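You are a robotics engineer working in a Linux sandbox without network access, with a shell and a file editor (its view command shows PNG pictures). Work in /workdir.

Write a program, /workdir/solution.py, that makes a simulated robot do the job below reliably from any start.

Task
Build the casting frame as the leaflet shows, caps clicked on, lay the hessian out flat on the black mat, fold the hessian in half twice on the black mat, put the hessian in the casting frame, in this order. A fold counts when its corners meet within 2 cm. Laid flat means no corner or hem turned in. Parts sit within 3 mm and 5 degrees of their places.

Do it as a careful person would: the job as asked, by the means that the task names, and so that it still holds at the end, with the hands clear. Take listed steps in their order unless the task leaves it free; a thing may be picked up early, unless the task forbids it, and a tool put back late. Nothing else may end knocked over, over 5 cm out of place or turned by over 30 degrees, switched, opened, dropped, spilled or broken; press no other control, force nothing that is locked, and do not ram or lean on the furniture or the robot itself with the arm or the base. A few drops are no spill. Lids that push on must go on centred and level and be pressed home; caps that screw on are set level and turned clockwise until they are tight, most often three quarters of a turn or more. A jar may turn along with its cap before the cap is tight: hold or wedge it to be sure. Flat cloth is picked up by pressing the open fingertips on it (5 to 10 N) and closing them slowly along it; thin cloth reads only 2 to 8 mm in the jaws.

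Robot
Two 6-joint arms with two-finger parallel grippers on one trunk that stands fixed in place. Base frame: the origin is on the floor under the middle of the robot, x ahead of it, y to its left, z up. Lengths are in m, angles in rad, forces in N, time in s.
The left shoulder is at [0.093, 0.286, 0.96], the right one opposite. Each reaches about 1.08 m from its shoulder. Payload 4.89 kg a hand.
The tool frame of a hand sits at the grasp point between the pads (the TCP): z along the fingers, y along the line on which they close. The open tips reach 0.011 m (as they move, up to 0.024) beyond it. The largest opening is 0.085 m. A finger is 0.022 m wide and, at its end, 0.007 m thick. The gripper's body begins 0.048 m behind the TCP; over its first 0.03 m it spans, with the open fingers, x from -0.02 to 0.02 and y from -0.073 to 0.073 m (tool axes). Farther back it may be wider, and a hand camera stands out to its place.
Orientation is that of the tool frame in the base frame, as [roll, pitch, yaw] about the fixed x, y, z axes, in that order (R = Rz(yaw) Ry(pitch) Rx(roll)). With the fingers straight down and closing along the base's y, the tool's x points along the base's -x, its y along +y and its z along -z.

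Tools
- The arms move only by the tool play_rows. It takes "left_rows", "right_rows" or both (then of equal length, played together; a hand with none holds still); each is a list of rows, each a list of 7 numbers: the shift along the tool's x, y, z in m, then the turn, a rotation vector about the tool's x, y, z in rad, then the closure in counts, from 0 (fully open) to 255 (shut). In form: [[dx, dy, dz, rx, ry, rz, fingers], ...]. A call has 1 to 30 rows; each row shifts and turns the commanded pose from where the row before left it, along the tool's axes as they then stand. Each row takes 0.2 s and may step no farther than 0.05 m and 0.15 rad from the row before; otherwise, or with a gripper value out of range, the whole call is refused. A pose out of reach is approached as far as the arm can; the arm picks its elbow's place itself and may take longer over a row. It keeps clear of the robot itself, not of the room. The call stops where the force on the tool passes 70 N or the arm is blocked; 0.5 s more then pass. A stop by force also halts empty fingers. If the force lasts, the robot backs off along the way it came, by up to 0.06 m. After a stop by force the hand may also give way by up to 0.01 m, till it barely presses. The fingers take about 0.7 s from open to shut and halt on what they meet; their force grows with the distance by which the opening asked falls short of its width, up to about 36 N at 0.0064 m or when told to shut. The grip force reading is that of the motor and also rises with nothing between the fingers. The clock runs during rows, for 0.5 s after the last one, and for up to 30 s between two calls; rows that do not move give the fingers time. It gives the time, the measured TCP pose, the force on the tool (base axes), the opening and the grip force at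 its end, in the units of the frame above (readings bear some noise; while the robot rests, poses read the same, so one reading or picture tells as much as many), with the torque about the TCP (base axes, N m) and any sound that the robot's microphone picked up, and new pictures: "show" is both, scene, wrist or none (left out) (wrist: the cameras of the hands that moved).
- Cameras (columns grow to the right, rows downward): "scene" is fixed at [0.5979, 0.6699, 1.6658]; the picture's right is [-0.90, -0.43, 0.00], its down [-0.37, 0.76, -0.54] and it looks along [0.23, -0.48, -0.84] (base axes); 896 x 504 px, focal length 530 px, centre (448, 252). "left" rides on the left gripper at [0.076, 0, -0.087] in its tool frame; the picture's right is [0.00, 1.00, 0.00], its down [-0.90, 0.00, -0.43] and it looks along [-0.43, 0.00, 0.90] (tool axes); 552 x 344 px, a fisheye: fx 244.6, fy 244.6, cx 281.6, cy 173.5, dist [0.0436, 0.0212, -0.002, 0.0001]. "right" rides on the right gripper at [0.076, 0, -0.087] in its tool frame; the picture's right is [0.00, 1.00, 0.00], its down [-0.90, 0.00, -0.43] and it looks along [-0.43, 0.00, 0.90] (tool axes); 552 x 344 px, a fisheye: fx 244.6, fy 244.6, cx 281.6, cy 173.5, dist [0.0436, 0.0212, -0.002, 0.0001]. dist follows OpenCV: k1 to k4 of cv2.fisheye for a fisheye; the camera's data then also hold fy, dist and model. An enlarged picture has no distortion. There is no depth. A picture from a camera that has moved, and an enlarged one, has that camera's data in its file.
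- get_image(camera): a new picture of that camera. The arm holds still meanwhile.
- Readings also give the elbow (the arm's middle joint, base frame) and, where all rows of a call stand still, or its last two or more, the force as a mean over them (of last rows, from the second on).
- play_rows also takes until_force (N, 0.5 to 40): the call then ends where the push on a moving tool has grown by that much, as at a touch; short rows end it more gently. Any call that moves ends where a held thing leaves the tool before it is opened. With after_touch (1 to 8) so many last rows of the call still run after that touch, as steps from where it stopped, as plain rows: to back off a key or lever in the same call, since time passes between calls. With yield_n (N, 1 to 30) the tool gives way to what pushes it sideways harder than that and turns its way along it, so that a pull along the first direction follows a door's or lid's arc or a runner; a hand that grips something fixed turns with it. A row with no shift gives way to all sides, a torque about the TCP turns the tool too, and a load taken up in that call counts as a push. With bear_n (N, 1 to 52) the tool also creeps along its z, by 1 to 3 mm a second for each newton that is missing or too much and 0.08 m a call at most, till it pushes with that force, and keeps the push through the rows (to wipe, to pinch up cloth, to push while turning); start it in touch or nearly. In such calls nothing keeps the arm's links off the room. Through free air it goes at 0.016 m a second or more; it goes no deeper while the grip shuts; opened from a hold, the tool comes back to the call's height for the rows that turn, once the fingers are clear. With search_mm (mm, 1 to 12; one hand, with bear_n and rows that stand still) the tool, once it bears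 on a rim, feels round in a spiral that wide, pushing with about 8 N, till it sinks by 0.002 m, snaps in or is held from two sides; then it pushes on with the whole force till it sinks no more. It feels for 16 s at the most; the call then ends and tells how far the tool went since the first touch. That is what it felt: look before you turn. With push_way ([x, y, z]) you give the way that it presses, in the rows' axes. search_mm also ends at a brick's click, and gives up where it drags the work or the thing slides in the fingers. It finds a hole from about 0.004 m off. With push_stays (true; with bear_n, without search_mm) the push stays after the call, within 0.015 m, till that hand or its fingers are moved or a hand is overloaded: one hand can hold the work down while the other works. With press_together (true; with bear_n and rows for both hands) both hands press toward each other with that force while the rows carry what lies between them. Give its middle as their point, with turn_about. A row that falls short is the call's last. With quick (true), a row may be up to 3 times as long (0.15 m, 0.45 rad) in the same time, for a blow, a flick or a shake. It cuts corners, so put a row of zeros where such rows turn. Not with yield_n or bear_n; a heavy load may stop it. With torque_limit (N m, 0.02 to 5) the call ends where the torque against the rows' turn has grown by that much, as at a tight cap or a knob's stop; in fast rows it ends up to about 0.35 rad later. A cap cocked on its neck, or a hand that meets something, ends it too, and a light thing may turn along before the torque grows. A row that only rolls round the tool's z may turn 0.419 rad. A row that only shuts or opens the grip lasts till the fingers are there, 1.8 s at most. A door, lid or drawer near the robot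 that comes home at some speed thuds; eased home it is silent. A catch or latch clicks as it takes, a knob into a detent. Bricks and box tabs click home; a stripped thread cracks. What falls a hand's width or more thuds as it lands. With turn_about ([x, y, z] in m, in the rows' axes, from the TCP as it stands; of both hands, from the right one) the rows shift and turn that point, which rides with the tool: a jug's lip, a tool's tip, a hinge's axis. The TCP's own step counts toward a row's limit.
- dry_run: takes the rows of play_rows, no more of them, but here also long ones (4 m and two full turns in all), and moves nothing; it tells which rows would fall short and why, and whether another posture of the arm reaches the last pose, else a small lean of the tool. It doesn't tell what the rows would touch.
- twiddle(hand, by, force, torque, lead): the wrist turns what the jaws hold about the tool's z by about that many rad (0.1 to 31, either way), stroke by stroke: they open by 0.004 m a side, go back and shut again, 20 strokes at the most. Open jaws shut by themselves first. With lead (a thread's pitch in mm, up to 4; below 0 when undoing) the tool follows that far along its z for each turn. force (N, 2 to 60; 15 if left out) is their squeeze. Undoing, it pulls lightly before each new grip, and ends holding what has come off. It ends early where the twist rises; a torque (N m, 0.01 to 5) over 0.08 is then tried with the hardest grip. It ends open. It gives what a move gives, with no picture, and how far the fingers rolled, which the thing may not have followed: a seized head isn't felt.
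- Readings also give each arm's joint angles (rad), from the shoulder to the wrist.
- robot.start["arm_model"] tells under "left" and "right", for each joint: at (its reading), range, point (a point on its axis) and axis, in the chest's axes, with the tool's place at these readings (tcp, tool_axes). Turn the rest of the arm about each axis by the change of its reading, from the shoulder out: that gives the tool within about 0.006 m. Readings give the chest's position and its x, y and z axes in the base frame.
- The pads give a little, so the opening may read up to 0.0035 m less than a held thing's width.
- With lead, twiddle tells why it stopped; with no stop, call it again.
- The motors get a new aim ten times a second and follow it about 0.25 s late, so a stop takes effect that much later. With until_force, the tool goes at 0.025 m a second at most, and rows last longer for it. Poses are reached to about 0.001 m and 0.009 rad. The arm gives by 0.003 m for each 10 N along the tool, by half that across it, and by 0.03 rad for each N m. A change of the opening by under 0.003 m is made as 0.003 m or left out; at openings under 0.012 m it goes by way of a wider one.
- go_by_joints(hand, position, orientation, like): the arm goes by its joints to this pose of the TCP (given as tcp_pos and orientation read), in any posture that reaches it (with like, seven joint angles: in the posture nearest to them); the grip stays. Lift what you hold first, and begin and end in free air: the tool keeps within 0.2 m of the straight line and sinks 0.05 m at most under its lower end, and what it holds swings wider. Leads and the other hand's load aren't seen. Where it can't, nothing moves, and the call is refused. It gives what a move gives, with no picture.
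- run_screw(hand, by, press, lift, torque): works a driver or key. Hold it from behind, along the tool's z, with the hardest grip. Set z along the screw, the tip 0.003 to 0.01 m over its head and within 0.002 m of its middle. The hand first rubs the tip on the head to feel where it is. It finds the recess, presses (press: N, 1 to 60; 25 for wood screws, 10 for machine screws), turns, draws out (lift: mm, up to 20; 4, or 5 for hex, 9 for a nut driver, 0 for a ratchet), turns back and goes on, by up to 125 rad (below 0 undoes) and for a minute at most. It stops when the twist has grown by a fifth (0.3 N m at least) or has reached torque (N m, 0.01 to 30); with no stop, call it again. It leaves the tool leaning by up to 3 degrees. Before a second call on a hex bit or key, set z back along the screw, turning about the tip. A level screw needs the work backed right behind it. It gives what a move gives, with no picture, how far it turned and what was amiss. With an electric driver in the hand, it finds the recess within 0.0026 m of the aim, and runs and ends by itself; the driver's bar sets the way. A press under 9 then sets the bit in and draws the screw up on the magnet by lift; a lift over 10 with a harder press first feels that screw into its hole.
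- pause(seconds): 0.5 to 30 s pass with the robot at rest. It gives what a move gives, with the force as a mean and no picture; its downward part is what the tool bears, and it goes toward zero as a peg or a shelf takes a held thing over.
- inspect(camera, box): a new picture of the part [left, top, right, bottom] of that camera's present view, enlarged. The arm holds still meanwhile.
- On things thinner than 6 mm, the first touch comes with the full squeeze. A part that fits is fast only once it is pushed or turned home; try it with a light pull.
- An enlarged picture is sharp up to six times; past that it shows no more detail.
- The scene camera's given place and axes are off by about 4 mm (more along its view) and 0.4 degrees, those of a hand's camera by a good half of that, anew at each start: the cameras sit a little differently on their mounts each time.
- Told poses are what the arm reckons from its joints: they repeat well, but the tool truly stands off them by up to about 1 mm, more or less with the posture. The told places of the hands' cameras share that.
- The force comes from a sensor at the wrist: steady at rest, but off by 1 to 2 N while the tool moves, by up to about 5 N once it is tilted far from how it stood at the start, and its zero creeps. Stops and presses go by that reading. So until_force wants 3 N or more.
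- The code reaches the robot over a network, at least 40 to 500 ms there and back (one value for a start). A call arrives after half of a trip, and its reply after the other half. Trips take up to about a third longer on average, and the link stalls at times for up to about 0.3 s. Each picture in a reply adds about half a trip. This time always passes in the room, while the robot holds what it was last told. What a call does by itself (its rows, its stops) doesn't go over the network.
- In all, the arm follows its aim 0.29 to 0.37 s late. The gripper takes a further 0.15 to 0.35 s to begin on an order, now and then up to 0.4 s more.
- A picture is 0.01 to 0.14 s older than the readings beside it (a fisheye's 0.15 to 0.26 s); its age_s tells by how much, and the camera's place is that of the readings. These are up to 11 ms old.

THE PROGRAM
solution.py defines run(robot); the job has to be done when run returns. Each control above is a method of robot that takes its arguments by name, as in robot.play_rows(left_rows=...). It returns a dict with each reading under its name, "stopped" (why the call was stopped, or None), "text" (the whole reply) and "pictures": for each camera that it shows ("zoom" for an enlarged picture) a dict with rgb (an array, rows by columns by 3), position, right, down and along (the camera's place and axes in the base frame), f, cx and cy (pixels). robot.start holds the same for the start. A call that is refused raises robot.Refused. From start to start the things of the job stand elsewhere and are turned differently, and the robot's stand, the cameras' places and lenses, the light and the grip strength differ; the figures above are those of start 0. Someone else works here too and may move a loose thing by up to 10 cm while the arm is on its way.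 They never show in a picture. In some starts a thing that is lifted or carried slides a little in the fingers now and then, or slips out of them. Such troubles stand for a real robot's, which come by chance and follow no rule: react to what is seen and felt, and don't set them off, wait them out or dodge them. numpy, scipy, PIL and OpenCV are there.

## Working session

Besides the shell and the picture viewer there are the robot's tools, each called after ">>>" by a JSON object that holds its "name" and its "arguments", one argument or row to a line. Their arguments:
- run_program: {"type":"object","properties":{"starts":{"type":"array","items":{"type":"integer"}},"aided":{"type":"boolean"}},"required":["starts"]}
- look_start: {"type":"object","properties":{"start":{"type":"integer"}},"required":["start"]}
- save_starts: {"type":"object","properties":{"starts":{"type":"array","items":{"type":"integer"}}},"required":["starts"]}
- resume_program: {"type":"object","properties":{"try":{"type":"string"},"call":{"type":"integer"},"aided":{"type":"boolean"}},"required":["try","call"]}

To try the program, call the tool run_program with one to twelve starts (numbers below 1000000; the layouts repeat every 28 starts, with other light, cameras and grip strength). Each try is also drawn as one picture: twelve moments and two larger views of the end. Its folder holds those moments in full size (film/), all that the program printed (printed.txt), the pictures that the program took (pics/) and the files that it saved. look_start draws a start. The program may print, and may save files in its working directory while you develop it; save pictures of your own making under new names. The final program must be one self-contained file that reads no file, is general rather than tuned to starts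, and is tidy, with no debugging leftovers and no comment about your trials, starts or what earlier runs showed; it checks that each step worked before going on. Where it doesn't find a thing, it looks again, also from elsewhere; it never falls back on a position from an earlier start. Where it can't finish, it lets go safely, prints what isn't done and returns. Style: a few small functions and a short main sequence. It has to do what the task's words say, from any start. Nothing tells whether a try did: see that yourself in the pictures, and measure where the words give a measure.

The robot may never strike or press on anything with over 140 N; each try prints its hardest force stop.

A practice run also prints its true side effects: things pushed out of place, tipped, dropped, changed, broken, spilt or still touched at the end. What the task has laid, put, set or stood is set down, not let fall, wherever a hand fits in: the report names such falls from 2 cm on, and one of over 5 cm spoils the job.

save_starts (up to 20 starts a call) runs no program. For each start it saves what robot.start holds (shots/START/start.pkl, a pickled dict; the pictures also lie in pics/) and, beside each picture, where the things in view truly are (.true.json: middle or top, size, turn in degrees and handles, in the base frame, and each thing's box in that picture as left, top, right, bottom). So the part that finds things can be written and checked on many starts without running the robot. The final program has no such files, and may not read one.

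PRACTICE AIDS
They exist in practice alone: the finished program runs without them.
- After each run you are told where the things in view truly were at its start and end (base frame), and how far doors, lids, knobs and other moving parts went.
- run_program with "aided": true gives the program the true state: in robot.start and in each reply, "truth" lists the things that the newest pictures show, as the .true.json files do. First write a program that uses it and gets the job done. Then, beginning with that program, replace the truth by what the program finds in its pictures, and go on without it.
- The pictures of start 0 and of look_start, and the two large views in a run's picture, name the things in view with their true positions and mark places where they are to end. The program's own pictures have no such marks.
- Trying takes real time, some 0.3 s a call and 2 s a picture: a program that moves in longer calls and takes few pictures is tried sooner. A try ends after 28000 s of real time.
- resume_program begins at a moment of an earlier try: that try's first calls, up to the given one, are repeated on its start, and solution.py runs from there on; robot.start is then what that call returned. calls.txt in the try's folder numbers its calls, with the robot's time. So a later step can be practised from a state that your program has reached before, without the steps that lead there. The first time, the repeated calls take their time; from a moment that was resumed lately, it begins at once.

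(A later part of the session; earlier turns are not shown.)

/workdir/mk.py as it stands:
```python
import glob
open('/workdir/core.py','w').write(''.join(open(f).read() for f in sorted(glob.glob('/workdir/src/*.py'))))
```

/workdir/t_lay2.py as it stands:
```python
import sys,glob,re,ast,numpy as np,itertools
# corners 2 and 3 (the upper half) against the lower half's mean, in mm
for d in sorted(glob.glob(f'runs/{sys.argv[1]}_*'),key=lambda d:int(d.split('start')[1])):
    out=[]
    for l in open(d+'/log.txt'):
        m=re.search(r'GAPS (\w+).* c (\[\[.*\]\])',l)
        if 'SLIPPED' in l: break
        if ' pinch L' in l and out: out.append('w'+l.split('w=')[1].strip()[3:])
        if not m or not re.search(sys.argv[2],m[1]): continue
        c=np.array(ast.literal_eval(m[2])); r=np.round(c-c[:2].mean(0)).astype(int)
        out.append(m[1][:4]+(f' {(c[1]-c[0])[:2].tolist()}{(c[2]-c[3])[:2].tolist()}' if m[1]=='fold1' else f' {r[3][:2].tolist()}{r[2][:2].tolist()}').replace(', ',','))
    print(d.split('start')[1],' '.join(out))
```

```bash
cd /workdir; for r in 123 124; do python3 t_lay2.py $r 'fold1|fold2|pinched|released|gripped|frame'; done; for d in runs/12[34]_*; do echo $d $(grep -E "GAPS frame" $d/log.txt | cut -d' ' -f4-); done; cat drv_once.py drv_cloth1.py
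```

```text
120 fold [2,-2][5,0] fold [9,8][4,9] w064 pinc [10,7][3,8] rele [-9,0][-12,-12] grip [-4,2][-8,-11] fram [4,2][0,-10]
121 fold [-2,-1][6,-1] fold [-4,13][-8,11] w043 pinc [-2,14][-26,26] rele [-15,-2][-33,-36]
122 fold [0,-2][3,0] fold [6,11][-2,13] w047 pinc [8,10][2,12] rele [-10,1][-12,-4] grip [-10,2][-12,-4] fram [3,4][2,-2]
123 fold [0,-1][5,-1] fold [4,8][-2,8] w047 pinc [8,8][2,8] rele [-7,2][-8,-4] grip [-6,2][-7,-4] fram [2,3][2,-3]
124 fold [-3,-4][-6,-30] fold [2,8][-5,-20] w048 pinc [6,10][1,-18] rele [-8,0][19,-10] grip [-14,0][9,-8] fram [-3,0][21,-4]
125 
126 fold [-2,-1][1,1] fold [2,8][-5,11] w052 pinc [8,9][2,12] rele [-7,2][-10,-4] grip [-6,2][-10,-4] fram [6,4][4,-2]
127 fold [0,-2][4,0] fold [4,6][1,6] w053 pinc [8,6][6,5] rele [-4,2][-6,-2] grip [-4,2][-4,-2] fram [4,3][4,-2]
121 fold [0,-1][3,0]
124 fold [0,-2][5,0] fold [4,1][0,0] w044 pinc [10,1][8,0] rele [-4,1][-3,-2] grip [1,0][0,-4] fram [10,2][12,0]
125 fold [-1,-3][1,-1] fold [2,6][-2,7] w064 pinc [4,6][-8,12] rele [-12,-1][-20,-18] grip [-3,0][-16,-20] fram [2,0][-6,-18]
128 fold [-2,-1][2,1] fold [10,-2][2,-2] w052 pinc [14,-2][8,-2] rele [2,6][1,-1] grip [4,6][3,0] fram [12,8][14,0]
129 fold [1,-2][7,-1] fold [3,8][-3,7] w049 pinc [8,9][2,8] rele [-7,2][-7,-4] grip [-5,2][-5,-4] fram [0,4][4,-4]
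130 fold [1,-2][2,1] fold [6,3][2,4] w048 pinc [11,5][7,5] rele [-4,4][-6,0] grip [-2,4][-4,0] fram [6,5][6,1]
131 fold [1,-2][2,1] fold [8,-2][6,0] w051 pinc [6,0][6,0] rele [-2,6][-2,8] grip [3,6][3,8] fram [12,8][14,10]
132 fold [-1,-1][4,-1]
runs/123_start120 GAPS frame 01:3 02:14 03:12 12:16 13:12 23:13 c [[704, 368, 763], [705, 371, 762], [705, 359, 774], [708, 372, 774]] 0.2700 0.7820
runs/123_start121
runs/123_start122 GAPS frame 01:3 02:11 03:10 12:13 13:11 23:6 c [[712, 371, 764], [714, 370, 762], [715, 368, 775], [716, 374, 773]] 0.2600 0.7780
runs/123_start123 GAPS frame 01:4 02:14 03:11 12:14 13:13 23:6 c [[711, 372, 763], [710, 368, 762], [713, 367, 776], [713, 373, 774]] 0.2600 0.7780
runs/123_start124 GAPS frame 01:4 02:23 03:10 12:20 13:12 23:25 c [[702, 368, 764], [704, 365, 762], [724, 362, 767], [700, 367, 774]] 0.2700 0.7800
runs/123_start125
runs/123_start126 GAPS frame 01:5 02:9 03:6 12:10 13:11 23:7 c [[716, 371, 766], [713, 366, 765], [719, 366, 774], [720, 373, 771]] 0.2700 0.7790
runs/123_start127 GAPS frame 01:2 02:13 03:9 12:15 13:11 23:7 c [[712, 371, 764], [712, 369, 762], [716, 368, 777], [716, 373, 772]] 0.2600 0.7790
runs/124_start121
runs/124_start124 GAPS frame 01:2 02:17 03:14 12:17 13:14 23:4 c [[707, 366, 763], [708, 368, 762], [719, 367, 776], [717, 369, 773]] 0.2700 0.7840
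runs/124_start125 GAPS frame 01:3 02:21 03:10 12:20 13:12 23:19 c [[699, 371, 764], [700, 369, 762], [693, 352, 771], [701, 370, 774]] 0.2700 0.7820
runs/124_start128 GAPS frame 01:3 02:17 03:15 12:17 13:17 23:9 c [[708, 367, 764], [709, 364, 762], [722, 366, 774], [721, 374, 770]] 0.2700 0.7790
runs/124_start129 GAPS frame 01:2 02:12 03:6 12:13 13:8 23:9 c [[711, 370, 764], [712, 369, 762], [715, 366, 775], [712, 373, 770]] 0.2600 0.7790
runs/124_start130 GAPS frame 01:2 02:12 03:11 12:13 13:12 23:4 c [[709, 368, 763], [710, 366, 762], [715, 368, 774], [715, 372, 772]] 0.2500 0.7800
runs/124_start131 GAPS frame 01:2 02:20 03:15 12:20 13:16 23:4 c [[702, 361, 764], [703, 360, 762], [717, 371, 773], [715, 368, 770]] 0.2700 0.7840
runs/124_start132
import sys; sys.path.insert(0,'/workdir')
import dev, core
whole=core.fold_into_frame; lay=core.lay_out
def once(*a):
    core.TRIES=1; whole(*a)
def lay2(*a):
    core.TRIES=2; return lay(*a)
core.fold_into_frame=once; core.lay_out=lay2
def run(robot):
    core.run(robot)
import sys; sys.path.insert(0,'/workdir')
import dev, core
core.build_frame=lambda *a:None
whole=core.fold_into_frame
def once(*a):
    core.TRIES=1; whole(*a)
core.fold_into_frame=once
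def run(robot):
    core.run(robot)
```

```bash
cd /workdir; python3 mk.py; cp drv_once.py solution.py
```

```text
(no output)
```

>>> {"name": "run_program", "arguments": {
  "starts": [133,134,135,136,137,138,139,140,141,142,143,144],
  "aided": true
}}

```text
start 133: the program ran to its end; ended at 940 s after 480 calls; force stops 0; side effects: none; picture: runs/126_start133/film.png
truly, at the start (base frame, m): long fence middle [0.946, 0.31, 0.758], turned -91.0 degrees; short fence middle [0.978, 0.024, 0.758], turned -88.0 degrees; long fence middle [1.039, 0.287, 0.758], turned -100.0 degrees; short fence middle [1.049, 0.033, 0.758], turned -98.0 degrees; pin cap middle [0.649, 0.495, 0.749], turned 20.0 degrees; pin cap middle [0.707, 0.483, 0.749], turned 19.0 degrees; pin cap middle [0.924, 0.462, 0.749], turned -29.0 degrees; pin cap middle [0.762, 0.505, 0.749], turned 15.0 degrees; hessian middle [0.782, -0.016, 0.759], its own corners [[0.764, 0.093, 0.743], [0.796, -0.004, 0.743], [0.867, -0.114, 0.743], [0.679, -0.031, 0.743]], 35% lying open; black mat top [0.785, -0.015, 0.742], turned -90.0 degrees; casting frame top [0.77, 0.305, 0.761], turned -90.0 degrees; red peg middle [0.79, -0.26, 0.748], turned -95.0 degrees
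truly, at the end (base frame, m): long fence middle [0.769, 0.211, 0.776], turned 0.0 degrees; short fence middle [0.661, 0.304, 0.776], turned -90.0 degrees; long fence middle [0.77, 0.399, 0.776], turned 0.0 degrees; short fence middle [0.879, 0.306, 0.776], turned -90.0 degrees; pin cap middle [0.878, 0.212, 0.803], turned 22.0 degrees; pin cap middle [0.878, 0.398, 0.803], turned 19.0 degrees; pin cap middle [0.662, 0.398, 0.803], turned -28.0 degrees; pin cap middle [0.662, 0.212, 0.803], turned 15.0 degrees; hessian middle [0.759, 0.306, 0.765], its own corners [[0.701, 0.375, 0.764], [0.703, 0.373, 0.762], [0.691, 0.352, 0.773], [0.703, 0.373, 0.776]], 28% lying open; black mat top [0.785, -0.015, 0.742], turned -90.0 degrees; casting frame top [0.77, 0.305, 0.761], turned -90.0 degrees; red peg middle [0.79, -0.26, 0.748], turned -95.0 degrees; yellow peg middle [0.85, -0.26, 0.748], turned -86.0 degrees; grey t-shirt middle [0.894, -0.53, 0.742], its own corners (two of the hem, then the upper outer ends) [[0.634, -0.712, 0.742], [0.634, -0.348, 0.743], [1.021, -0.255, 0.743], [1.021, -0.805, 0.743]], the middle of its top edge [1.118, -0.53, 0.742], 100% lying open

start 134: the program ran to its end; ended at 602 s after 331 calls; force stops 0; side effects: none; picture: runs/126_start134/film.png
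truly, at the start (base frame, m): long fence middle [0.945, 0.285, 0.759], turned -90.0 degrees; short fence middle [0.98, 0.02, 0.758], turned -90.0 degrees; long fence middle [0.994, 0.323, 0.758], turned -95.0 degrees; short fence middle [1.017, 0.07, 0.758], turned -91.0 degrees; pin cap middle [0.737, 0.504, 0.749], turned -19.0 degrees; pin cap middle [0.796, 0.505, 0.749], turned -7.0 degrees; pin cap middle [0.924, 0.448, 0.749], turned 22.0 degrees; pin cap middle [0.876, 0.487, 0.749], turned 9.0 degrees; hessian middle [0.782, -0.016, 0.759], its own corners [[0.764, 0.093, 0.743], [0.796, -0.004, 0.743], [0.867, -0.114, 0.743], [0.679, -0.031, 0.743]], 35% lying open; black mat top [0.785, -0.015, 0.742], turned -90.0 degrees; casting frame top [0.77, 0.305, 0.761], turned -90.0 degrees; red peg middle [0.79, -0.26, 0.748], turned -95.0 degrees
truly, at the end (base frame, m): long fence middle [0.771, 0.212, 0.776], turned 0.0 degrees; short fence middle [0.661, 0.304, 0.776], turned -90.0 degrees; long fence middle [0.771, 0.398, 0.776], turned 0.0 degrees; short fence middle [0.878, 0.305, 0.786], turned -90.0 degrees; pin cap middle [0.737, 0.504, 0.749], turned -19.0 degrees; pin cap middle [0.796, 0.505, 0.749], turned -7.0 degrees; pin cap middle [0.924, 0.448, 0.749], turned 22.0 degrees; pin cap middle [0.876, 0.487, 0.749], turned 9.0 degrees; hessian middle [0.782, -0.016, 0.759], its own corners [[0.764, 0.093, 0.743], [0.796, -0.004, 0.743], [0.867, -0.114, 0.743], [0.679, -0.031, 0.743]], 35% lying open; black mat top [0.785, -0.015, 0.742], turned -90.0 degrees; casting frame top [0.77, 0.305, 0.761], turned -90.0 degrees; red peg middle [0.79, -0.26, 0.748], turned -95.0 degrees; yellow peg middle [0.85, -0.26, 0.748], turned -86.0 degrees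; grey t-shirt middle [0.894, -0.53, 0.742], its own corners (two of the hem, then the upper outer ends) [[0.634, -0.712, 0.742], [0.634, -0.348, 0.743], [1.021, -0.255, 0.743], [1.021, -0.805, 0.743]], the middle of its top edge [1.118, -0.53, 0.742], 100% lying open
Not done: build the casting frame; lay out and fold the hessian and put it in the frame (a short fence is jammed on its pins).

start 135: the program ran to its end; ended at 873 s after 483 calls; force stops 0; side effects: none; picture: runs/126_start135/film.png
truly, at the start (base frame, m): long fence middle [0.957, 0.294, 0.758], turned -91.0 degrees; short fence middle [0.988, 0.007, 0.758], turned -88.0 degrees; long fence middle [1.03, 0.302, 0.758], turned -77.0 degrees; short fence middle [1.043, 0.05, 0.758], turned -97.0 degrees; pin cap middle [0.669, 0.47, 0.749], turned 22.0 degrees; pin cap middle [0.761, 0.466, 0.749], turned 4.0 degrees; pin cap middle [0.848, 0.503, 0.749], turned -32.0 degrees; pin cap middle [0.844, 0.463, 0.749], turned -19.0 degrees; hessian middle [0.782, -0.016, 0.759], its own corners [[0.764, 0.093, 0.743], [0.796, -0.004, 0.743], [0.867, -0.114, 0.743], [0.679, -0.031, 0.743]], 35% lying open; black mat top [0.785, -0.015, 0.742], turned -90.0 degrees; casting frame top [0.77, 0.305, 0.761], turned -90.0 degrees
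truly, at the end (base frame, m): long fence middle [0.77, 0.211, 0.776], turned 0.0 degrees; short fence middle [0.661, 0.305, 0.776], turned -90.0 degrees; long fence middle [0.771, 0.399, 0.776], turned 0.0 degrees; short fence middle [0.879, 0.305, 0.776], turned -90.0 degrees; pin cap middle [0.878, 0.212, 0.803], turned 23.0 degrees; pin cap middle [0.662, 0.212, 0.803], turned -2.0 degrees; pin cap middle [0.662, 0.398, 0.803], turned -30.0 degrees; pin cap middle [0.878, 0.398, 0.803], turned -21.0 degrees; hessian middle [0.774, 0.306, 0.765], its own corners [[0.715, 0.373, 0.764], [0.716, 0.37, 0.762], [0.72, 0.37, 0.775], [0.719, 0.374, 0.773]], 27% lying open; black mat top [0.785, -0.015, 0.742], turned -90.0 degrees; casting frame top [0.77, 0.305, 0.761], turned -90.0 degrees; red peg middle [0.79, -0.26, 0.748], turned -95.0 degrees; yellow peg middle [0.85, -0.26, 0.748], turned -86.0 degrees; grey t-shirt middle [0.894, -0.53, 0.742], its own corners (two of the hem, then the upper outer ends) [[0.634, -0.712, 0.742], [0.634, -0.348, 0.743], [1.021, -0.255, 0.743], [1.021, -0.805, 0.743]], the middle of its top edge [1.118, -0.53, 0.742], 100% lying open

start 136: the program ran to its end; ended at 901 s after 488 calls; force stops 0; side effects: none; picture: runs/126_start136/film.png
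truly, at the start (base frame, m): long fence middle [0.955, 0.317, 0.758], turned -91.0 degrees; short fence middle [0.975, 0.02, 0.758], turned -88.0 degrees; long fence middle [1.025, 0.269, 0.758], turned -80.0 degrees; short fence middle [1.022, 0.012, 0.758], turned -91.0 degrees; pin cap middle [0.722, 0.496, 0.749], turned -29.0 degrees; pin cap middle [0.826, 0.505, 0.749], turned -25.0 degrees; pin cap middle [0.813, 0.452, 0.749], turned -10.0 degrees; pin cap middle [0.915, 0.48, 0.749], turned 24.0 degrees; hessian middle [0.782, -0.016, 0.759], its own corners [[0.764, 0.093, 0.743], [0.796, -0.004, 0.743], [0.867, -0.114, 0.743], [0.679, -0.031, 0.743]], 35% lying open; black mat top [0.785, -0.015, 0.742], turned -90.0 degrees; casting frame top [0.77, 0.305, 0.761], turned -90.0 degrees
truly, at the end (base frame, m): long fence middle [0.771, 0.211, 0.776], turned 0.0 degrees; short fence middle [0.661, 0.306, 0.776], turned -90.0 degrees; long fence middle [0.77, 0.399, 0.776], turned 0.0 degrees; short fence middle [0.879, 0.305, 0.776], turned -90.0 degrees; pin cap middle [0.878, 0.212, 0.803], turned -27.0 degrees; pin cap middle [0.662, 0.212, 0.803], turned -34.0 degrees; pin cap middle [0.878, 0.398, 0.803], turned -11.0 degrees; pin cap middle [0.662, 0.398, 0.803], turned 24.0 degrees; hessian middle [0.785, 0.306, 0.768], its own corners [[0.722, 0.371, 0.762], [0.729, 0.345, 0.762], [0.725, 0.368, 0.772], [0.721, 0.373, 0.769]], 26% lying open; black mat top [0.785, -0.015, 0.742], turned -90.0 degrees; casting frame top [0.77, 0.305, 0.761], turned -90.0 degrees; red peg middle [0.79, -0.26, 0.748], turned -95.0 degrees; yellow peg middle [0.85, -0.26, 0.748], turned -86.0 degrees; grey t-shirt middle [0.894, -0.53, 0.742], its own corners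 (two of the hem, then the upper outer ends) [[0.634, -0.712, 0.742], [0.634, -0.348, 0.743], [1.021, -0.255, 0.743], [1.021, -0.805, 0.743]], the middle of its top edge [1.118, -0.53, 0.742], 100% lying open

start 137: the program ran to its end; ended at 857 s after 466 calls; force stops 0; side effects: none; picture: runs/126_start137/film.png
truly, at the start (base frame, m): long fence middle [0.945, 0.285, 0.759], turned -90.0 degrees; short fence middle [0.98, 0.02, 0.758], turned -90.0 degrees; long fence middle [1.0, 0.31, 0.758], turned -94.0 degrees; short fence middle [1.04, 0.059, 0.758], turned -89.0 degrees; pin cap middle [0.699, 0.458, 0.749], turned 6.0 degrees; pin cap middle [0.787, 0.507, 0.749], turned 14.0 degrees; pin cap middle [0.894, 0.469, 0.749], turned -1.0 degrees; pin cap middle [0.739, 0.452, 0.749], turned 21.0 degrees; hessian middle [0.782, -0.016, 0.759], its own corners [[0.764, 0.093, 0.743], [0.796, -0.004, 0.743], [0.867, -0.114, 0.743], [0.679, -0.031, 0.743]], 35% lying open; black mat top [0.785, -0.015, 0.742], turned -90.0 degrees; casting frame top [0.77, 0.305, 0.761], turned -90.0 degrees
truly, at the end (base frame, m): long fence middle [0.771, 0.211, 0.776], turned 0.0 degrees; short fence middle [0.661, 0.306, 0.776], turned -90.0 degrees; long fence middle [0.771, 0.399, 0.776], turned 0.0 degrees; short fence middle [0.879, 0.306, 0.776], turned -90.0 degrees; pin cap middle [0.878, 0.212, 0.803], turned 6.0 degrees; pin cap middle [0.878, 0.398, 0.803], turned 15.0 degrees; pin cap middle [0.662, 0.398, 0.803], turned -1.0 degrees; pin cap middle [0.662, 0.212, 0.803], turned 23.0 degrees; hessian middle [0.766, 0.3, 0.765], its own corners [[0.705, 0.372, 0.764], [0.705, 0.371, 0.762], [0.705, 0.352, 0.776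], [0.706, 0.356, 0.775]], 28% lying open; black mat top [0.785, -0.015, 0.742], turned -90.0 degrees; casting frame top [0.77, 0.305, 0.761], turned -90.0 degrees; red peg middle [0.79, -0.26, 0.748], turned -95.0 degrees; yellow peg middle [0.85, -0.26, 0.748], turned -86.0 degrees; grey t-shirt middle [0.894, -0.53, 0.742], its own corners (two of the hem, then the upper outer ends) [[0.634, -0.712, 0.742], [0.634, -0.348, 0.743], [1.021, -0.255, 0.743], [1.021, -0.805, 0.743]], the middle of its top edge [1.118, -0.53, 0.742], 100% lying open

start 138: the program ran to its end; ended at 299 s after 147 calls; force stops 0; side effects: none; picture: runs/126_start138/film.png
truly, at the start (base frame, m): long fence middle [0.948, 0.29, 0.758], turned -86.0 degrees; short fence middle [0.983, 0.006, 0.758], turned -88.0 degrees; long fence middle [1.002, 0.281, 0.758], turned -93.0 degrees; short fence middle [1.03, 0.029, 0.758], turned -91.0 degrees; pin cap middle [0.705, 0.476, 0.749], turned 30.0 degrees; pin cap middle [0.643, 0.479, 0.749], turned 7.0 degrees; pin cap middle [0.82, 0.478, 0.749], turned 6.0 degrees; pin cap middle [0.952, 0.444, 0.749], turned 4.0 degrees; hessian middle [0.782, -0.016, 0.759], its own corners [[0.764, 0.093, 0.743], [0.796, -0.004, 0.743], [0.867, -0.114, 0.743], [0.679, -0.031, 0.743]], 35% lying open; black mat top [0.785, -0.015, 0.742], turned -90.0 degrees; casting frame top [0.77, 0.305, 0.761], turned -90.0 degrees; red peg middle [0.79, -0.26, 0.748], turned -95.0 degrees
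truly, at the end (base frame, m): long fence middle [0.758, 0.169, 0.765], turned -39.0 degrees; short fence middle [0.983, 0.006, 0.758], turned -88.0 degrees; long fence middle [0.77, 0.211, 0.796], turned 0.0 degrees; short fence middle [1.03, 0.029, 0.758], turned -91.0 degrees; pin cap middle [0.705, 0.476, 0.749], turned 30.0 degrees; pin cap middle [0.643, 0.479, 0.749], turned 7.0 degrees; pin cap middle [0.82, 0.478, 0.749], turned 6.0 degrees; pin cap middle [0.952, 0.444, 0.749], turned 4.0 degrees; hessian middle [0.782, -0.016, 0.759], its own corners [[0.764, 0.093, 0.743], [0.796, -0.004, 0.743], [0.867, -0.114, 0.743], [0.679, -0.031, 0.743]], 35% lying open; black mat top [0.785, -0.015, 0.742], turned -90.0 degrees; casting frame top [0.77, 0.305, 0.761], turned -90.0 degrees; red peg middle [0.79, -0.26, 0.748], turned -95.0 degrees; yellow peg middle [0.85, -0.26, 0.748], turned -86.0 degrees; grey t-shirt middle [0.894, -0.53, 0.742], its own corners (two of the hem, then the upper outer ends) [[0.634, -0.712, 0.742], [0.634, -0.348, 0.743], [1.021, -0.255, 0.743], [1.021, -0.805, 0.743]], the middle of its top edge [1.118, -0.53, 0.742], 100% lying open
Not done: build the casting frame; lay out and fold the hessian and put it in the frame (a long fence is jammed on its pins).

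start 139: the program ran to its end; ended at 840 s after 476 calls; force stops 0; side effects: none; picture: runs/126_start139/film.png
truly, at the start (base frame, m): long fence middle [0.953, 0.309, 0.758], turned -93.0 degrees; short fence middle [0.982, 0.039, 0.758], turned -93.0 degrees; long fence middle [1.01, 0.301, 0.758], turned -93.0 degrees; short fence middle [1.024, 0.028, 0.758], turned -89.0 degrees; pin cap middle [0.632, 0.473, 0.749], turned -5.0 degrees; pin cap middle [0.899, 0.448, 0.749], turned -22.0 degrees; pin cap middle [0.717, 0.505, 0.749], turned 28.0 degrees; pin cap middle [0.851, 0.457, 0.749], turned -29.0 degrees; hessian middle [0.782, -0.016, 0.759], its own corners [[0.764, 0.093, 0.743], [0.796, -0.004, 0.743], [0.867, -0.114, 0.743], [0.679, -0.031, 0.743]], 35% lying open; black mat top [0.785, -0.015, 0.742], turned -90.0 degrees; casting frame top [0.77, 0.305, 0.761], turned -90.0 degrees; red peg middle [0.79, -0.26, 0.748], turned -95.0 degrees; yellow peg middle [0.85, -0.26, 0.748], turned -86.0 degrees
truly, at the end (base frame, m): long fence middle [0.771, 0.211, 0.776], turned 0.0 degrees; short fence middle [0.661, 0.306, 0.776], turned -90.0 degrees; long fence middle [0.771, 0.399, 0.776], turned 0.0 degrees; short fence middle [0.879, 0.304, 0.776], turned -90.0 degrees; pin cap middle [0.878, 0.212, 0.803], turned -7.0 degrees; pin cap middle [0.662, 0.398, 0.803], turned -23.0 degrees; pin cap middle [0.878, 0.398, 0.803], turned 27.0 degrees; pin cap middle [0.662, 0.212, 0.803], turned -27.0 degrees; hessian middle [0.626, -0.185, 0.744], its own corners [[0.576, -0.115, 0.732], [0.578, -0.117, 0.732], [0.549, -0.144, 0.738], [0.567, -0.117, 0.747]], 29% lying open; black mat top [0.785, -0.015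, 0.742], turned -90.0 degrees; casting frame top [0.77, 0.305, 0.761], turned -90.0 degrees; red peg middle [0.79, -0.26, 0.748], turned -95.0 degrees; yellow peg middle [0.85, -0.26, 0.748], turned -86.0 degrees; grey t-shirt middle [0.894, -0.53, 0.742], its own corners (two of the hem, then the upper outer ends) [[0.634, -0.712, 0.742], [0.634, -0.348, 0.743], [1.021, -0.255, 0.743], [1.021, -0.805, 0.743]], the middle of its top edge [1.118, -0.53, 0.742], 100% lying open
Not done: lay out and fold the hessian and put it in the frame (the hessian kept slipping).

start 140: the program ran to its end; ended at 1013 s after 481 calls; force stops 0; side effects: none; picture: runs/126_start140/film.png
truly, at the start (base frame, m): long fence middle [0.94, 0.295, 0.758], turned -88.0 degrees; short fence middle [0.992, 0.01, 0.758], turned -90.0 degrees; long fence middle [1.006, 0.27, 0.758], turned -85.0 degrees; short fence middle [1.041, 0.014, 0.758], turned -89.0 degrees; pin cap middle [0.69, 0.499, 0.749], turned 3.0 degrees; pin cap middle [0.764, 0.481, 0.749], turned -34.0 degrees; pin cap middle [0.719, 0.451, 0.749], turned 1.0 degrees; pin cap middle [0.882, 0.496, 0.749], turned -22.0 degrees; hessian middle [0.782, -0.016, 0.759], its own corners [[0.764, 0.093, 0.743], [0.796, -0.004, 0.743], [0.867, -0.114, 0.743], [0.679, -0.031, 0.743]], 35% lying open; black mat top [0.785, -0.015, 0.742], turned -90.0 degrees; casting frame top [0.77, 0.305, 0.761], turned -90.0 degrees; red peg middle [0.79, -0.26, 0.748], turned -95.0 degrees; yellow peg middle [0.85, -0.26, 0.748], turned -86.0 degrees
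truly, at the end (base frame, m): long fence middle [0.771, 0.211, 0.776], turned 0.0 degrees; short fence middle [0.661, 0.305, 0.776], turned -90.0 degrees; long fence middle [0.77, 0.399, 0.776], turned 0.0 degrees; short fence middle [0.879, 0.306, 0.776], turned -90.0 degrees; pin cap middle [0.878, 0.212, 0.803], turned 4.0 degrees; pin cap middle [0.662, 0.212, 0.803], turned -31.0 degrees; pin cap middle [0.878, 0.398, 0.803], turned 1.0 degrees; pin cap middle [0.662, 0.398, 0.803], turned -23.0 degrees; hessian middle [0.774, 0.307, 0.765], its own corners [[0.714, 0.372, 0.763], [0.715, 0.37, 0.762], [0.715, 0.367, 0.778], [0.715, 0.372, 0.773]], 26% lying open; black mat top [0.785, -0.015, 0.742], turned -90.0 degrees; casting frame top [0.77, 0.305, 0.761], turned -90.0 degrees; red peg middle [0.79, -0.26, 0.748], turned -95.0 degrees; yellow peg middle [0.85, -0.26, 0.748], turned -86.0 degrees; grey t-shirt middle [0.894, -0.53, 0.742], its own corners (two of the hem, then the upper outer ends) [[0.634, -0.712, 0.742], [0.634, -0.348, 0.743], [1.021, -0.255, 0.743], [1.021, -0.805, 0.743]], the middle of its top edge [1.118, -0.53, 0.742], 100% lying open

start 141: the program ran to its end; ended at 928 s after 517 calls; force stops 0; side effects: none; picture: runs/126_start141/film.png
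truly, at the start (base frame, m): long fence middle [0.947, 0.317, 0.758], turned -89.0 degrees; short fence middle [0.977, 0.056, 0.758], turned -92.0 degrees; long fence middle [1.003, 0.32, 0.758], turned -91.0 degrees; short fence middle [1.025, 0.028, 0.758], turned -92.0 degrees; pin cap middle [0.654, 0.462, 0.749], turned 1.0 degrees; pin cap middle [0.71, 0.489, 0.749], turned 7.0 degrees; pin cap middle [0.808, 0.453, 0.749], turned 16.0 degrees; pin cap middle [0.947, 0.47, 0.749], turned -6.0 degrees; hessian middle [0.782, -0.016, 0.759], its own corners [[0.764, 0.093, 0.743], [0.796, -0.004, 0.743], [0.867, -0.114, 0.743], [0.679, -0.031, 0.743]], 35% lying open; black mat top [0.785, -0.015, 0.742], turned -90.0 degrees; casting frame top [0.77, 0.305, 0.761], turned -90.0 degrees; red peg middle [0.79, -0.26, 0.748], turned -95.0 degrees; yellow peg middle [0.85, -0.26, 0.748], turned -86.0 degrees
truly, at the end (base frame, m): long fence middle [0.77, 0.212, 0.776], turned 0.0 degrees; short fence middle [0.661, 0.306, 0.776], turned -90.0 degrees; long fence middle [0.77, 0.399, 0.776], turned 0.0 degrees; short fence middle [0.879, 0.304, 0.776], turned -90.0 degrees; pin cap middle [0.878, 0.212, 0.803], turned 1.0 degrees; pin cap middle [0.878, 0.398, 0.803], turned 10.0 degrees; pin cap middle [0.662, 0.398, 0.803], turned 20.0 degrees; pin cap middle [0.662, 0.212, 0.803], turned -9.0 degrees; hessian middle [0.803, 0.221, 0.785], its own corners [[0.751, 0.218, 0.797], [0.818, 0.15, 0.746], [0.799, 0.173, 0.744], [0.739, 0.303, 0.762]], 23% lying open; black mat top [0.785, -0.015, 0.742], turned -90.0 degrees; casting frame top [0.77, 0.305, 0.761], turned -90.0 degrees; red peg middle [0.79, -0.263, 0.748], turned -96.0 degrees; yellow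 peg middle [0.85, -0.26, 0.748], turned -86.0 degrees; grey t-shirt middle [0.894, -0.53, 0.742], its own corners (two of the hem, then the upper outer ends) [[0.634, -0.712, 0.742], [0.634, -0.348, 0.743], [1.021, -0.255, 0.743], [1.021, -0.805, 0.743]], the middle of its top edge [1.118, -0.53, 0.742], 100% lying open
Not done: lay out and fold the hessian and put it in the frame (no hessian is to be seen).

start 142: the program ran to its end; ended at 915 s after 510 calls; force stops 0; side effects: none; picture: runs/126_start142/film.png
truly, at the start (base frame, m): long fence middle [0.936, 0.335, 0.758], turned -96.0 degrees; short fence middle [0.979, 0.015, 0.758], turned -86.0 degrees; long fence middle [1.018, 0.332, 0.758], turned -93.0 degrees; short fence middle [1.033, 0.025, 0.758], turned -94.0 degrees; pin cap middle [0.642, 0.46, 0.749], turned -31.0 degrees; pin cap middle [0.733, 0.477, 0.749], turned 5.0 degrees; pin cap middle [0.804, 0.496, 0.749], turned 8.0 degrees; pin cap middle [0.852, 0.492, 0.749], turned -10.0 degrees; hessian middle [0.782, -0.016, 0.759], its own corners [[0.764, 0.093, 0.743], [0.796, -0.004, 0.743], [0.867, -0.114, 0.743], [0.679, -0.031, 0.743]], 35% lying open; black mat top [0.785, -0.015, 0.742], turned -90.0 degrees; casting frame top [0.77, 0.305, 0.761], turned -90.0 degrees; red peg middle [0.79, -0.26, 0.748], turned -95.0 degrees; yellow peg middle [0.85, -0.26, 0.748], turned -86.0 degrees
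truly, at the end (base frame, m): long fence middle [0.771, 0.211, 0.776], turned 0.0 degrees; short fence middle [0.661, 0.305, 0.776], turned -90.0 degrees; long fence middle [0.771, 0.399, 0.776], turned 0.0 degrees; short fence middle [0.879, 0.304, 0.776], turned -90.0 degrees; pin cap middle [0.878, 0.212, 0.803], turned -30.0 degrees; pin cap middle [0.878, 0.398, 0.803], turned 6.0 degrees; pin cap middle [0.662, 0.212, 0.803], turned 10.0 degrees; pin cap middle [0.662, 0.398, 0.803], turned -11.0 degrees; hessian middle [0.777, 0.307, 0.765], its own corners [[0.715, 0.371, 0.763], [0.716, 0.369, 0.762], [0.72, 0.368, 0.776], [0.719, 0.372, 0.773]], 28% lying open; black mat top [0.785, -0.015, 0.742], turned -90.0 degrees; casting frame top [0.77, 0.305, 0.761], turned -90.0 degrees; red peg middle [0.79, -0.26, 0.748], turned -95.0 degrees; yellow peg middle [0.85, -0.26, 0.748], turned -86.0 degrees; grey t-shirt middle [0.894, -0.53, 0.742], its own corners (two of the hem, then the upper outer ends) [[0.634, -0.712, 0.742], [0.634, -0.348, 0.743], [1.021, -0.255, 0.743], [1.021, -0.805, 0.743]], the middle of its top edge [1.118, -0.53, 0.742], 100% lying open

start 143: the program ran to its end; ended at 882 s after 495 calls; force stops 0; side effects: none; picture: runs/126_start143/film.png
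truly, at the start (base frame, m): long fence middle [0.944, 0.293, 0.759], turned -92.0 degrees; short fence middle [0.984, 0.016, 0.758], turned -93.0 degrees; long fence middle [1.025, 0.327, 0.758], turned -75.0 degrees; short fence middle [1.044, 0.019, 0.758], turned -88.0 degrees; pin cap middle [0.723, 0.47, 0.749], turned 18.0 degrees; pin cap middle [0.687, 0.496, 0.749], turned 1.0 degrees; pin cap middle [0.924, 0.457, 0.749], turned 5.0 degrees; pin cap middle [0.872, 0.49, 0.749], turned 31.0 degrees; hessian middle [0.782, -0.016, 0.759], its own corners [[0.764, 0.093, 0.743], [0.796, -0.004, 0.743], [0.867, -0.114, 0.743], [0.679, -0.031, 0.743]], 35% lying open; black mat top [0.785, -0.015, 0.742], turned -90.0 degrees; casting frame top [0.77, 0.305, 0.761], turned -90.0 degrees; red peg middle [0.79, -0.26, 0.748], turned -95.0 degrees; yellow peg middle [0.85, -0.26, 0.748], turned -86.0 degrees
truly, at the end (base frame, m): long fence middle [0.771, 0.211, 0.776], turned 0.0 degrees; short fence middle [0.661, 0.305, 0.776], turned -90.0 degrees; long fence middle [0.77, 0.399, 0.776], turned 0.0 degrees; short fence middle [0.879, 0.306, 0.776], turned -90.0 degrees; pin cap middle [0.878, 0.398, 0.803], turned 18.0 degrees; pin cap middle [0.878, 0.212, 0.803], turned 0.0 degrees; pin cap middle [0.662, 0.398, 0.803], turned -13.0 degrees; pin cap middle [0.662, 0.212, 0.803], turned 31.0 degrees; hessian middle [0.779, 0.308, 0.765], its own corners [[0.718, 0.373, 0.764], [0.721, 0.37, 0.762], [0.721, 0.367, 0.776], [0.719, 0.372, 0.773]], 28% lying open; black mat top [0.785, -0.015, 0.742], turned -90.0 degrees; casting frame top [0.77, 0.305, 0.761], turned -90.0 degrees; red peg middle [0.79, -0.26, 0.748], turned -95.0 degrees; yellow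 peg middle [0.85, -0.26, 0.748], turned -86.0 degrees; grey t-shirt middle [0.894, -0.53, 0.742], its own corners (two of the hem, then the upper outer ends) [[0.634, -0.712, 0.742], [0.634, -0.348, 0.743], [1.021, -0.255, 0.743], [1.021, -0.805, 0.743]], the middle of its top edge [1.118, -0.53, 0.742], 100% lying open

start 144: the program ran to its end; ended at 1038 s after 442 calls; force stops 0; side effects: pressed on cf base with the arm or base; picture: runs/126_start144/film.png
truly, at the start (base frame, m): long fence middle [0.937, 0.266, 0.759], turned -89.0 degrees; short fence middle [0.994, 0.053, 0.758], turned -89.0 degrees; long fence middle [1.011, 0.34, 0.758], turned -80.0 degrees; short fence middle [1.046, 0.035, 0.758], turned -92.0 degrees; pin cap middle [0.717, 0.454, 0.749], turned 26.0 degrees; pin cap middle [0.734, 0.499, 0.749], turned -10.0 degrees; pin cap middle [0.688, 0.491, 0.749], turned -3.0 degrees; pin cap middle [0.872, 0.452, 0.749], turned 25.0 degrees; hessian middle [0.782, -0.016, 0.759], its own corners [[0.764, 0.093, 0.743], [0.796, -0.004, 0.743], [0.867, -0.114, 0.743], [0.679, -0.031, 0.743]], 35% lying open; black mat top [0.785, -0.015, 0.742], turned -90.0 degrees; casting frame top [0.77, 0.305, 0.761], turned -90.0 degrees; red peg middle [0.79, -0.26, 0.748], turned -95.0 degrees
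truly, at the end (base frame, m): long fence middle [0.771, 0.211, 0.776], turned 0.0 degrees; short fence middle [0.661, 0.305, 0.776], turned -90.0 degrees; long fence middle [0.77, 0.398, 0.776], turned 0.0 degrees; short fence middle [1.045, 0.034, 0.749], turned -91.0 degrees; pin cap middle [0.717, 0.454, 0.749], turned 26.0 degrees; pin cap middle [0.734, 0.499, 0.749], turned -10.0 degrees; pin cap middle [0.688, 0.491, 0.749], turned -3.0 degrees; pin cap middle [0.872, 0.452, 0.749], turned 25.0 degrees; hessian middle [0.782, -0.016, 0.759], its own corners [[0.764, 0.093, 0.743], [0.796, -0.004, 0.743], [0.867, -0.114, 0.743], [0.679, -0.031, 0.743]], 35% lying open; black mat top [0.785, -0.015, 0.742], turned -90.0 degrees; casting frame top [0.77, 0.305, 0.761], turned -90.0 degrees; red peg middle [0.79, -0.26, 0.748], turned -95.0 degrees; yellow peg middle [0.85, -0.26, 0.748], turned -86.0 degrees; grey t-shirt middle [0.894, -0.53, 0.742], its own corners (two of the hem, then the upper outer ends) [[0.634, -0.712, 0.742], [0.634, -0.348, 0.743], [1.021, -0.255, 0.743], [1.021, -0.805, 0.743]], the middle of its top edge [1.118, -0.53, 0.742], 100% lying open
Not done: build the casting frame; lay out and fold the hessian and put it in the frame (a short fence would not go on its pins).
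```

```bash
cd /workdir; python3 t_lay2.py 126 'fold1|fold2|pinched|released|gripped|frame'; for d in runs/126_*; do echo $d $(grep -E "GAPS frame" $d/log.txt | cut -d' ' -f4-11) $(cat $d/printed.txt | head -3) $(grep -c "GAPS lay" $d/log.txt); done
```

```text
133 fold [1,-2][4,2] fold [0,8][-6,10] w109 pinc [2,8][-10,12] rele [-15,-2][-22,-24] grip [-2,-6][-18,-26] fram [1,-1][-11,-22]
134 
135 fold [0,-2][3,1] fold [-2,8][-4,9] w053 pinc [4,9][2,10] rele [-7,0][-7,-2] grip [-5,2][-5,-2] fram [4,2][4,-2]
136 fold [-1,-1][4,-1] fold [2,6][-1,4] w047 pinc [8,6][4,4] rele [-3,3][-3,-2] grip [-3,4][-3,-2] fram [-4,15][0,10]
137 fold [1,-1][5,4] fold [-2,4][-8,8] w132 pinc [-2,4][-8,8] rele [-10,-16][-14,-19] grip [-5,-14][-8,-18] fram [1,-16][0,-20]
138 
139 fold [-1,-2][3,-1] fold [-2,6][-4,3] w043 pinc [-1,6][-17,16] rele [-10,-1][-28,-28]
140 fold [0,-1][4,0] fold [-1,10][-5,10] w045 pinc [3,11][-1,11] rele [-9,-1][-10,-5] grip [-8,-2][-8,-8] fram [0,1][0,-4]
141 
142 fold [0,-1][2,1] fold [0,6][-3,6] w047 pinc [5,8][3,8] rele [-6,0][-6,-3] grip [-4,0][-6,-4] fram [4,2][4,-2]
143 fold [-1,-1][3,-2] fold [0,6][-4,4] w048 pinc [6,7][4,6] rele [-6,0][-6,-4] grip [-6,1][-6,-3] fram [0,0][2,-4]
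144 
runs/126_start133 GAPS frame 01:3 02:26 03:12 12:26 13:14 23:24 1
runs/126_start134 Not done: build the casting frame; lay out and fold the hessian and put it in the frame (a short fence is jammed on its pins). 0
runs/126_start135 GAPS frame 01:3 02:12 03:9 12:13 13:12 23:4 1
runs/126_start136 GAPS frame 01:26 02:10 03:7 12:25 13:29 23:7 1
runs/126_start137 GAPS frame 01:2 02:23 03:19 12:23 13:19 23:4 1
runs/126_start138 Not done: build the casting frame; lay out and fold the hessian and put it in the frame (a long fence is jammed on its pins). 0
runs/126_start139 Not done: lay out and fold the hessian and put it in the frame (the hessian kept slipping). 1
runs/126_start140 GAPS frame 01:2 02:15 03:10 12:16 13:11 23:7 1
runs/126_start141 Not done: lay out and fold the hessian and put it in the frame (no hessian is to be seen). 5
runs/126_start142 GAPS frame 01:2 02:14 03:10 12:14 13:11 23:5 1
runs/126_start143 GAPS frame 01:4 02:13 03:9 12:14 13:11 23:6 1
runs/126_start144 Not done: build the casting frame; lay out and fold the hessian and put it in the frame (a short fence would not go on its pins). 0
```

```bash
cd /workdir; grep -vE "thread|strip|closer" runs/126_start134/log.txt | cut -c1-330 | tail -60
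```

```text
[256 p20 282s] caught low
[259 p20 286s] caught low
[261 p20 289s] home L[0.8787 0.3222 0.8141][-89.9  -0.3   0.3] F[-10.1, 6.9, 1.9] T[0.15, 0.16, -0.06] w=0.0182 [  0.8785   0.3222   0.7971 -90.0644]
[265 p20 294s] down L[0.8785 0.2421 0.823 ][-90.3   0.2   0.2] F[-0.1, -0.2, -0.8] T[0.04, -0.01, 0.0] w=0.0 [  0.8784   0.2417   0.8186 -90.0644]
[266 p20 299s] jiggled L[0.8792 0.2414 0.8222][-90.3   0.4   0.2] F[0.1, -1.9, 6.4] T[0.05, 0.01, 0.02] w=0.0
[267 p20 300s] down L[0.8793 0.2414 0.8222][-90.4   0.3   0.3] F[-0.8, 0.1, 2.5] T[0.03, -0.02, 0.02] w=0.0 [  0.8784   0.2417   0.8186 -90.0644]
[268 p20 305s] jiggled L[0.879  0.241  0.8222][-90.4   0.1  -0. ] F[1.1, -1.6, 5.6] T[0.0, 0.02, 0.02] w=0.0
[269 p20 307s] down L[0.879  0.241  0.8222][-90.3  -0.1   0.1] F[0.4, 0.2, 2.7] T[0.05, 0.04, -0.01] w=0.0 [  0.8784   0.2417   0.8186 -90.0644]
[270 p20 313s] jiggled L[0.8796 0.2417 0.8222][-90.    0.1   0.2] F[2.8, -0.4, 5.4] T[0.1, 0.01, -0.04] w=0.0
[271 p20 315s] down L[0.8796 0.2416 0.8222][-90.1  -0.    0.3] F[0.6, 0.5, 1.1] T[0.03, 0.0, -0.01] w=0.0 [  0.8784   0.2417   0.8186 -90.0644]
[272 p20 321s] jiggled L[0.8796 0.2426 0.8223][-90.1  -0.1   0.2] F[2.3, 1.5, 5.3] T[0.19, -0.08, -0.07] w=0.0
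[273 p20 323s] down L[0.8795 0.2425 0.8223][-90.1  -0.2   0.3] F[-0.3, 0.2, 2.0] T[0.02, 0.0, -0.03] w=0.0 [  0.8784   0.2417   0.8186 -90.0644]
[276 p20 327s] down L[0.8783 0.368  0.8346][-90.1   0.3   0.5] F[-2.0, -0.3, 3.1] T[0.05, -0.05, 0.01] w=0.0 [  0.8786   0.3677   0.8186 -90.0644]
[277 p20 331s] jiggled L[0.8792 0.3676 0.8344][-90.1   0.1   0.2] F[-0.1, -2.2, 5.3] T[0.06, 0.0, 0.0] w=0.0
[278 p20 333s] down L[0.8792 0.3676 0.8344][-90.1  -0.1   0.2] F[-0.5, 0.1, 3.5] T[0.04, 0.05, -0.01] w=0.0 [  0.8786   0.3677   0.8186 -90.0644]
[279 p20 337s] jiggled L[0.8792 0.3676 0.8344][-90.1   0.    0.2] F[-1.1, -1.8, 5.5] T[0.02, -0.06, -0.01] w=0.0
[280 p20 339s] down L[0.8793 0.3675 0.8344][-90.1   0.    0.4] F[-1.0, -0.1, 2.9] T[0.06, -0.04, -0.02] w=0.0 [  0.8786   0.3677   0.8186 -90.0644]
[281 p20 344s] jiggled L[0.8796 0.3681 0.8347][-90.1   0.2  -0.3] F[2.3, -0.8, 5.2] T[0.06, -0.07, -0.02] w=0.0
[282 p20 345s] down L[0.8798 0.3679 0.8346][-90.    0.1   0.1] F[1.8, -1.1, 2.1] T[-0.07, 0.03, -0.04] w=0.0 [  0.8786   0.3677   0.8186 -90.0644]
[283 p20 350s] jiggled L[0.8802 0.3694 0.8348][-90.    0.3   0.4] F[2.2, 1.8, 5.8] T[0.13, -0.07, -0.02] w=0.0
[284 p20 351s] down L[0.8802 0.3691 0.8347][-90.1   0.2   0.5] F[0.7, 0.2, 3.4] T[0.1, 0.05, -0.03] w=0.0 [  0.8786   0.3677   0.8186 -90.0644]
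[285 p20 352s] pressed home [ 3.6535 16.0535] [([0.661, 0.304, 0.776], 0), ([0.878, 0.305, 0.786], 5)]
[287 p20 355s] down L[0.8788 0.2419 0.8222][-90.1   0.5   0.2] F[-0.8, -0.1, 0.2] T[-0.01, 0.0, 0.01] w=0.0 [  0.8784   0.2417   0.8186 -90.0644]
[288 p20 359s] jiggled L[0.879  0.2417 0.8221][-89.8   0.3   0.4] F[-0.2, -2.1, 6.5] T[0.07, -0.05, -0.01] w=0.0
[289 p20 361s] down L[0.8791 0.2418 0.8221][-89.8   0.1   0.3] F[-0.6, -0.4, 2.1] T[0.1, -0.05, 0.01] w=0.0 [  0.8784   0.2417   0.8186 -90.0644]
[290 p20 365s] jiggled L[0.8792 0.2412 0.8224][-89.9   0.1  -0.1] F[0.5, -2.0, 6.6] T[0.06, 0.04, -0.03] w=0.0
[291 p20 366s] down L[0.879  0.2413 0.8224][-89.9   0.2  -0.2] F[0.5, -1.4, 2.3] T[0.01, -0.08, -0.03] w=0.0 [  0.8784   0.2417   0.8186 -90.0644]
[292 p20 371s] jiggled L[0.8795 0.2423 0.8221][-89.9   0.3   0. ] F[1.3, 0.3, 5.2] T[0.08, -0.03, -0.02] w=0.0
[293 p20 372s] down L[0.8796 0.2421 0.822 ][-89.9  -0.1   0.4] F[0.2, -0.4, 2.7] T[0.08, 0.04, -0.03] w=0.0 [  0.8784   0.2417   0.8186 -90.0644]
[294 p20 376s] jiggled L[0.8799 0.2431 0.8223][-90.4  -0.2   0.4] F[2.2, 1.7, 6.1] T[0.27, -0.06, -0.03] w=0.0
[295 p20 378s] down L[0.8798 0.243  0.8223][-90.   -0.1   0.2] F[-0.5, 0.3, 2.2] T[0.08, -0.02, 0.0] w=0.0 [  0.8784   0.2417   0.8186 -90.0644]
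[298 p20 381s] down L[0.878  0.3674 0.8344][-89.9   0.1   0.5] F[0.2, -0.3, 2.2] T[0.06, 0.06, -0.01] w=0.0 [  0.8786   0.3677   0.8186 -90.0644]
[299 p20 385s] jiggled L[0.8789 0.367  0.8345][-90.    0.2   0. ] F[-0.3, -2.5, 6.8] T[0.07, -0.03, -0.01] w=0.0
[300 p20 386s] down L[0.879  0.3669 0.8345][-89.9   0.1   0. ] F[-0.7, -0.6, 2.8] T[0.1, 0.01, -0.02] w=0.0 [  0.8786   0.3677   0.8186 -90.0644]
[301 p20 390s] jiggled L[0.8793 0.367  0.8345][-90.    0.2  -0.1] F[0.3, -2.0, 5.6] T[0.02, 0.01, 0.0] w=0.0
[302 p20 391s] down L[0.8793 0.3669 0.8345][-90.    0.2   0.2] F[-1.1, -0.2, 3.1] T[0.03, -0.03, -0.02] w=0.0 [  0.8786   0.3677   0.8186 -90.0644]
[303 p20 395s] jiggled L[0.8798 0.3674 0.8346][-90.1   0.2   0.3] F[2.4, -0.3, 6.2] T[0.03, -0.03, -0.05] w=0.0
[304 p20 396s] down L[0.8798 0.3673 0.8346][-90.1   0.1   0.5] F[-0.5, -0.3, 3.1] T[0.05, 0.07, -0.01] w=0.0 [  0.8786   0.3677   0.8186 -90.0644]
[305 p20 400s] jiggled L[0.8797 0.3686 0.8346][-90.1   0.1   0.2] F[2.1, 2.1, 5.2] T[0.16, -0.01, -0.01] w=0.0
[306 p20 401s] down L[0.8798 0.3686 0.8345][-90.2   0.    0.4] F[0.3, 0.4, 2.6] T[0.05, -0.08, -0.04] w=0.0 [  0.8786   0.3677   0.8186 -90.0644]
[307 p20 402s] pressed home [ 3.6535 15.8535] [([0.661, 0.304, 0.776], 0), ([0.878, 0.305, 0.786], 5)]
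[309 p20 404s] down L[0.8788 0.2414 0.8223][-90.1   0.3  -0.2] F[-0.8, 0.0, 0.2] T[-0.09, -0.06, -0.02] w=0.0 [  0.8784   0.2417   0.8186 -90.0644]
[310 p20 408s] jiggled L[0.8794 0.241  0.8222][-90.    0.4   0. ] F[0.3, -1.9, 4.7] T[0.01, -0.09, -0.02] w=0.0
[311 p20 410s] down L[0.8794 0.241  0.8222][-90.1   0.4  -0. ] F[-0.2, 0.2, 2.5] T[-0.01, 0.03, 0.0] w=0.0 [  0.8784   0.2417   0.8186 -90.0644]
[312 p20 414s] jiggled L[0.8794 0.2412 0.8222][-90.1   0.1  -0.1] F[0.8, -2.2, 5.3] T[0.05, 0.0, -0.01] w=0.0
[313 p20 415s] down L[0.8794 0.2411 0.8222][-90.1   0.2  -0. ] F[-0.2, 0.1, 3.0] T[0.05, 0.01, -0.01] w=0.0 [  0.8784   0.2417   0.8186 -90.0644]
[314 p20 419s] jiggled L[0.8797 0.242  0.8221][-90.2  -0.2   0.2] F[1.8, 0.6, 5.6] T[0.05, -0.09, -0.02] w=0.0
[315 p20 421s] down L[0.8796 0.2419 0.8221][-89.9   0.2   0.3] F[-0.1, 0.1, 3.2] T[0.07, 0.08, 0.0] w=0.0 [  0.8784   0.2417   0.8186 -90.0644]
[316 p20 425s] jiggled L[0.8799 0.2428 0.8224][-89.9   0.    0.2] F[2.2, 0.9, 4.5] T[0.21, -0.03, -0.04] w=0.0
[317 p20 427s] down L[0.8799 0.2427 0.8224][-90.   -0.    0.4] F[-0.2, 0.1, 1.5] T[0.11, -0.04, -0.02] w=0.0 [  0.8784   0.2417   0.8186 -90.0644]
[320 p20 430s] down L[0.8786 0.3679 0.8346][-90.    0.3   0.4] F[-0.9, -0.5, 1.0] T[0.12, 0.0, 0.01] w=0.0 [  0.8786   0.3677   0.8186 -90.0644]
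[321 p20 433s] jiggled L[0.879  0.3674 0.8345][-90.1   0.    0.2] F[-0.2, -1.6, 5.9] T[-0.02, -0.02, -0.01] w=0.0
[322 p20 434s] down L[0.879  0.3674 0.8344][-90.1  -0.1   0.4] F[0.3, 0.4, 2.8] T[-0.01, 0.09, 0.02] w=0.0 [  0.8786   0.3677   0.8186 -90.0644]
[323 p20 438s] jiggled L[0.8789 0.3671 0.8344][-90.1  -0.1  -0.1] F[-0.2, -1.9, 5.3] T[0.03, -0.01, 0.01] w=0.0
[324 p20 439s] down L[0.8788 0.3669 0.8344][-90.1   0.2   0.3] F[-0.9, 0.1, 3.0] T[0.01, 0.0, 0.0] w=0.0 [  0.8786   0.3677   0.8186 -90.0644]
[325 p20 443s] jiggled L[0.8797 0.3678 0.8344][-90.1   0.2  -0. ] F[2.5, -0.7, 6.6] T[0.12, -0.03, -0.03] w=0.0
[326 p20 444s] down L[0.8798 0.3678 0.8344][-90.2   0.    0.1] F[-0.5, -0.1, 2.9] T[0.08, 0.03, -0.01] w=0.0 [  0.8786   0.3677   0.8186 -90.0644]
[327 p20 448s] jiggled L[0.8796 0.3685 0.8345][-90.2   0.3   0.3] F[2.6, 2.0, 5.2] T[0.12, -0.01, -0.03] w=0.0
[328 p20 449s] down L[0.8798 0.3682 0.8345][-90.    0.    0.4] F[1.1, 0.8, 1.6] T[0.02, -0.03, -0.04] w=0.0 [  0.8786   0.3677   0.8186 -90.0644]
[329 p20 450s] pressed home [ 3.7535 15.8535] [([0.661, 0.304, 0.776], 0), ([0.878, 0.305, 0.786], 5)]
```

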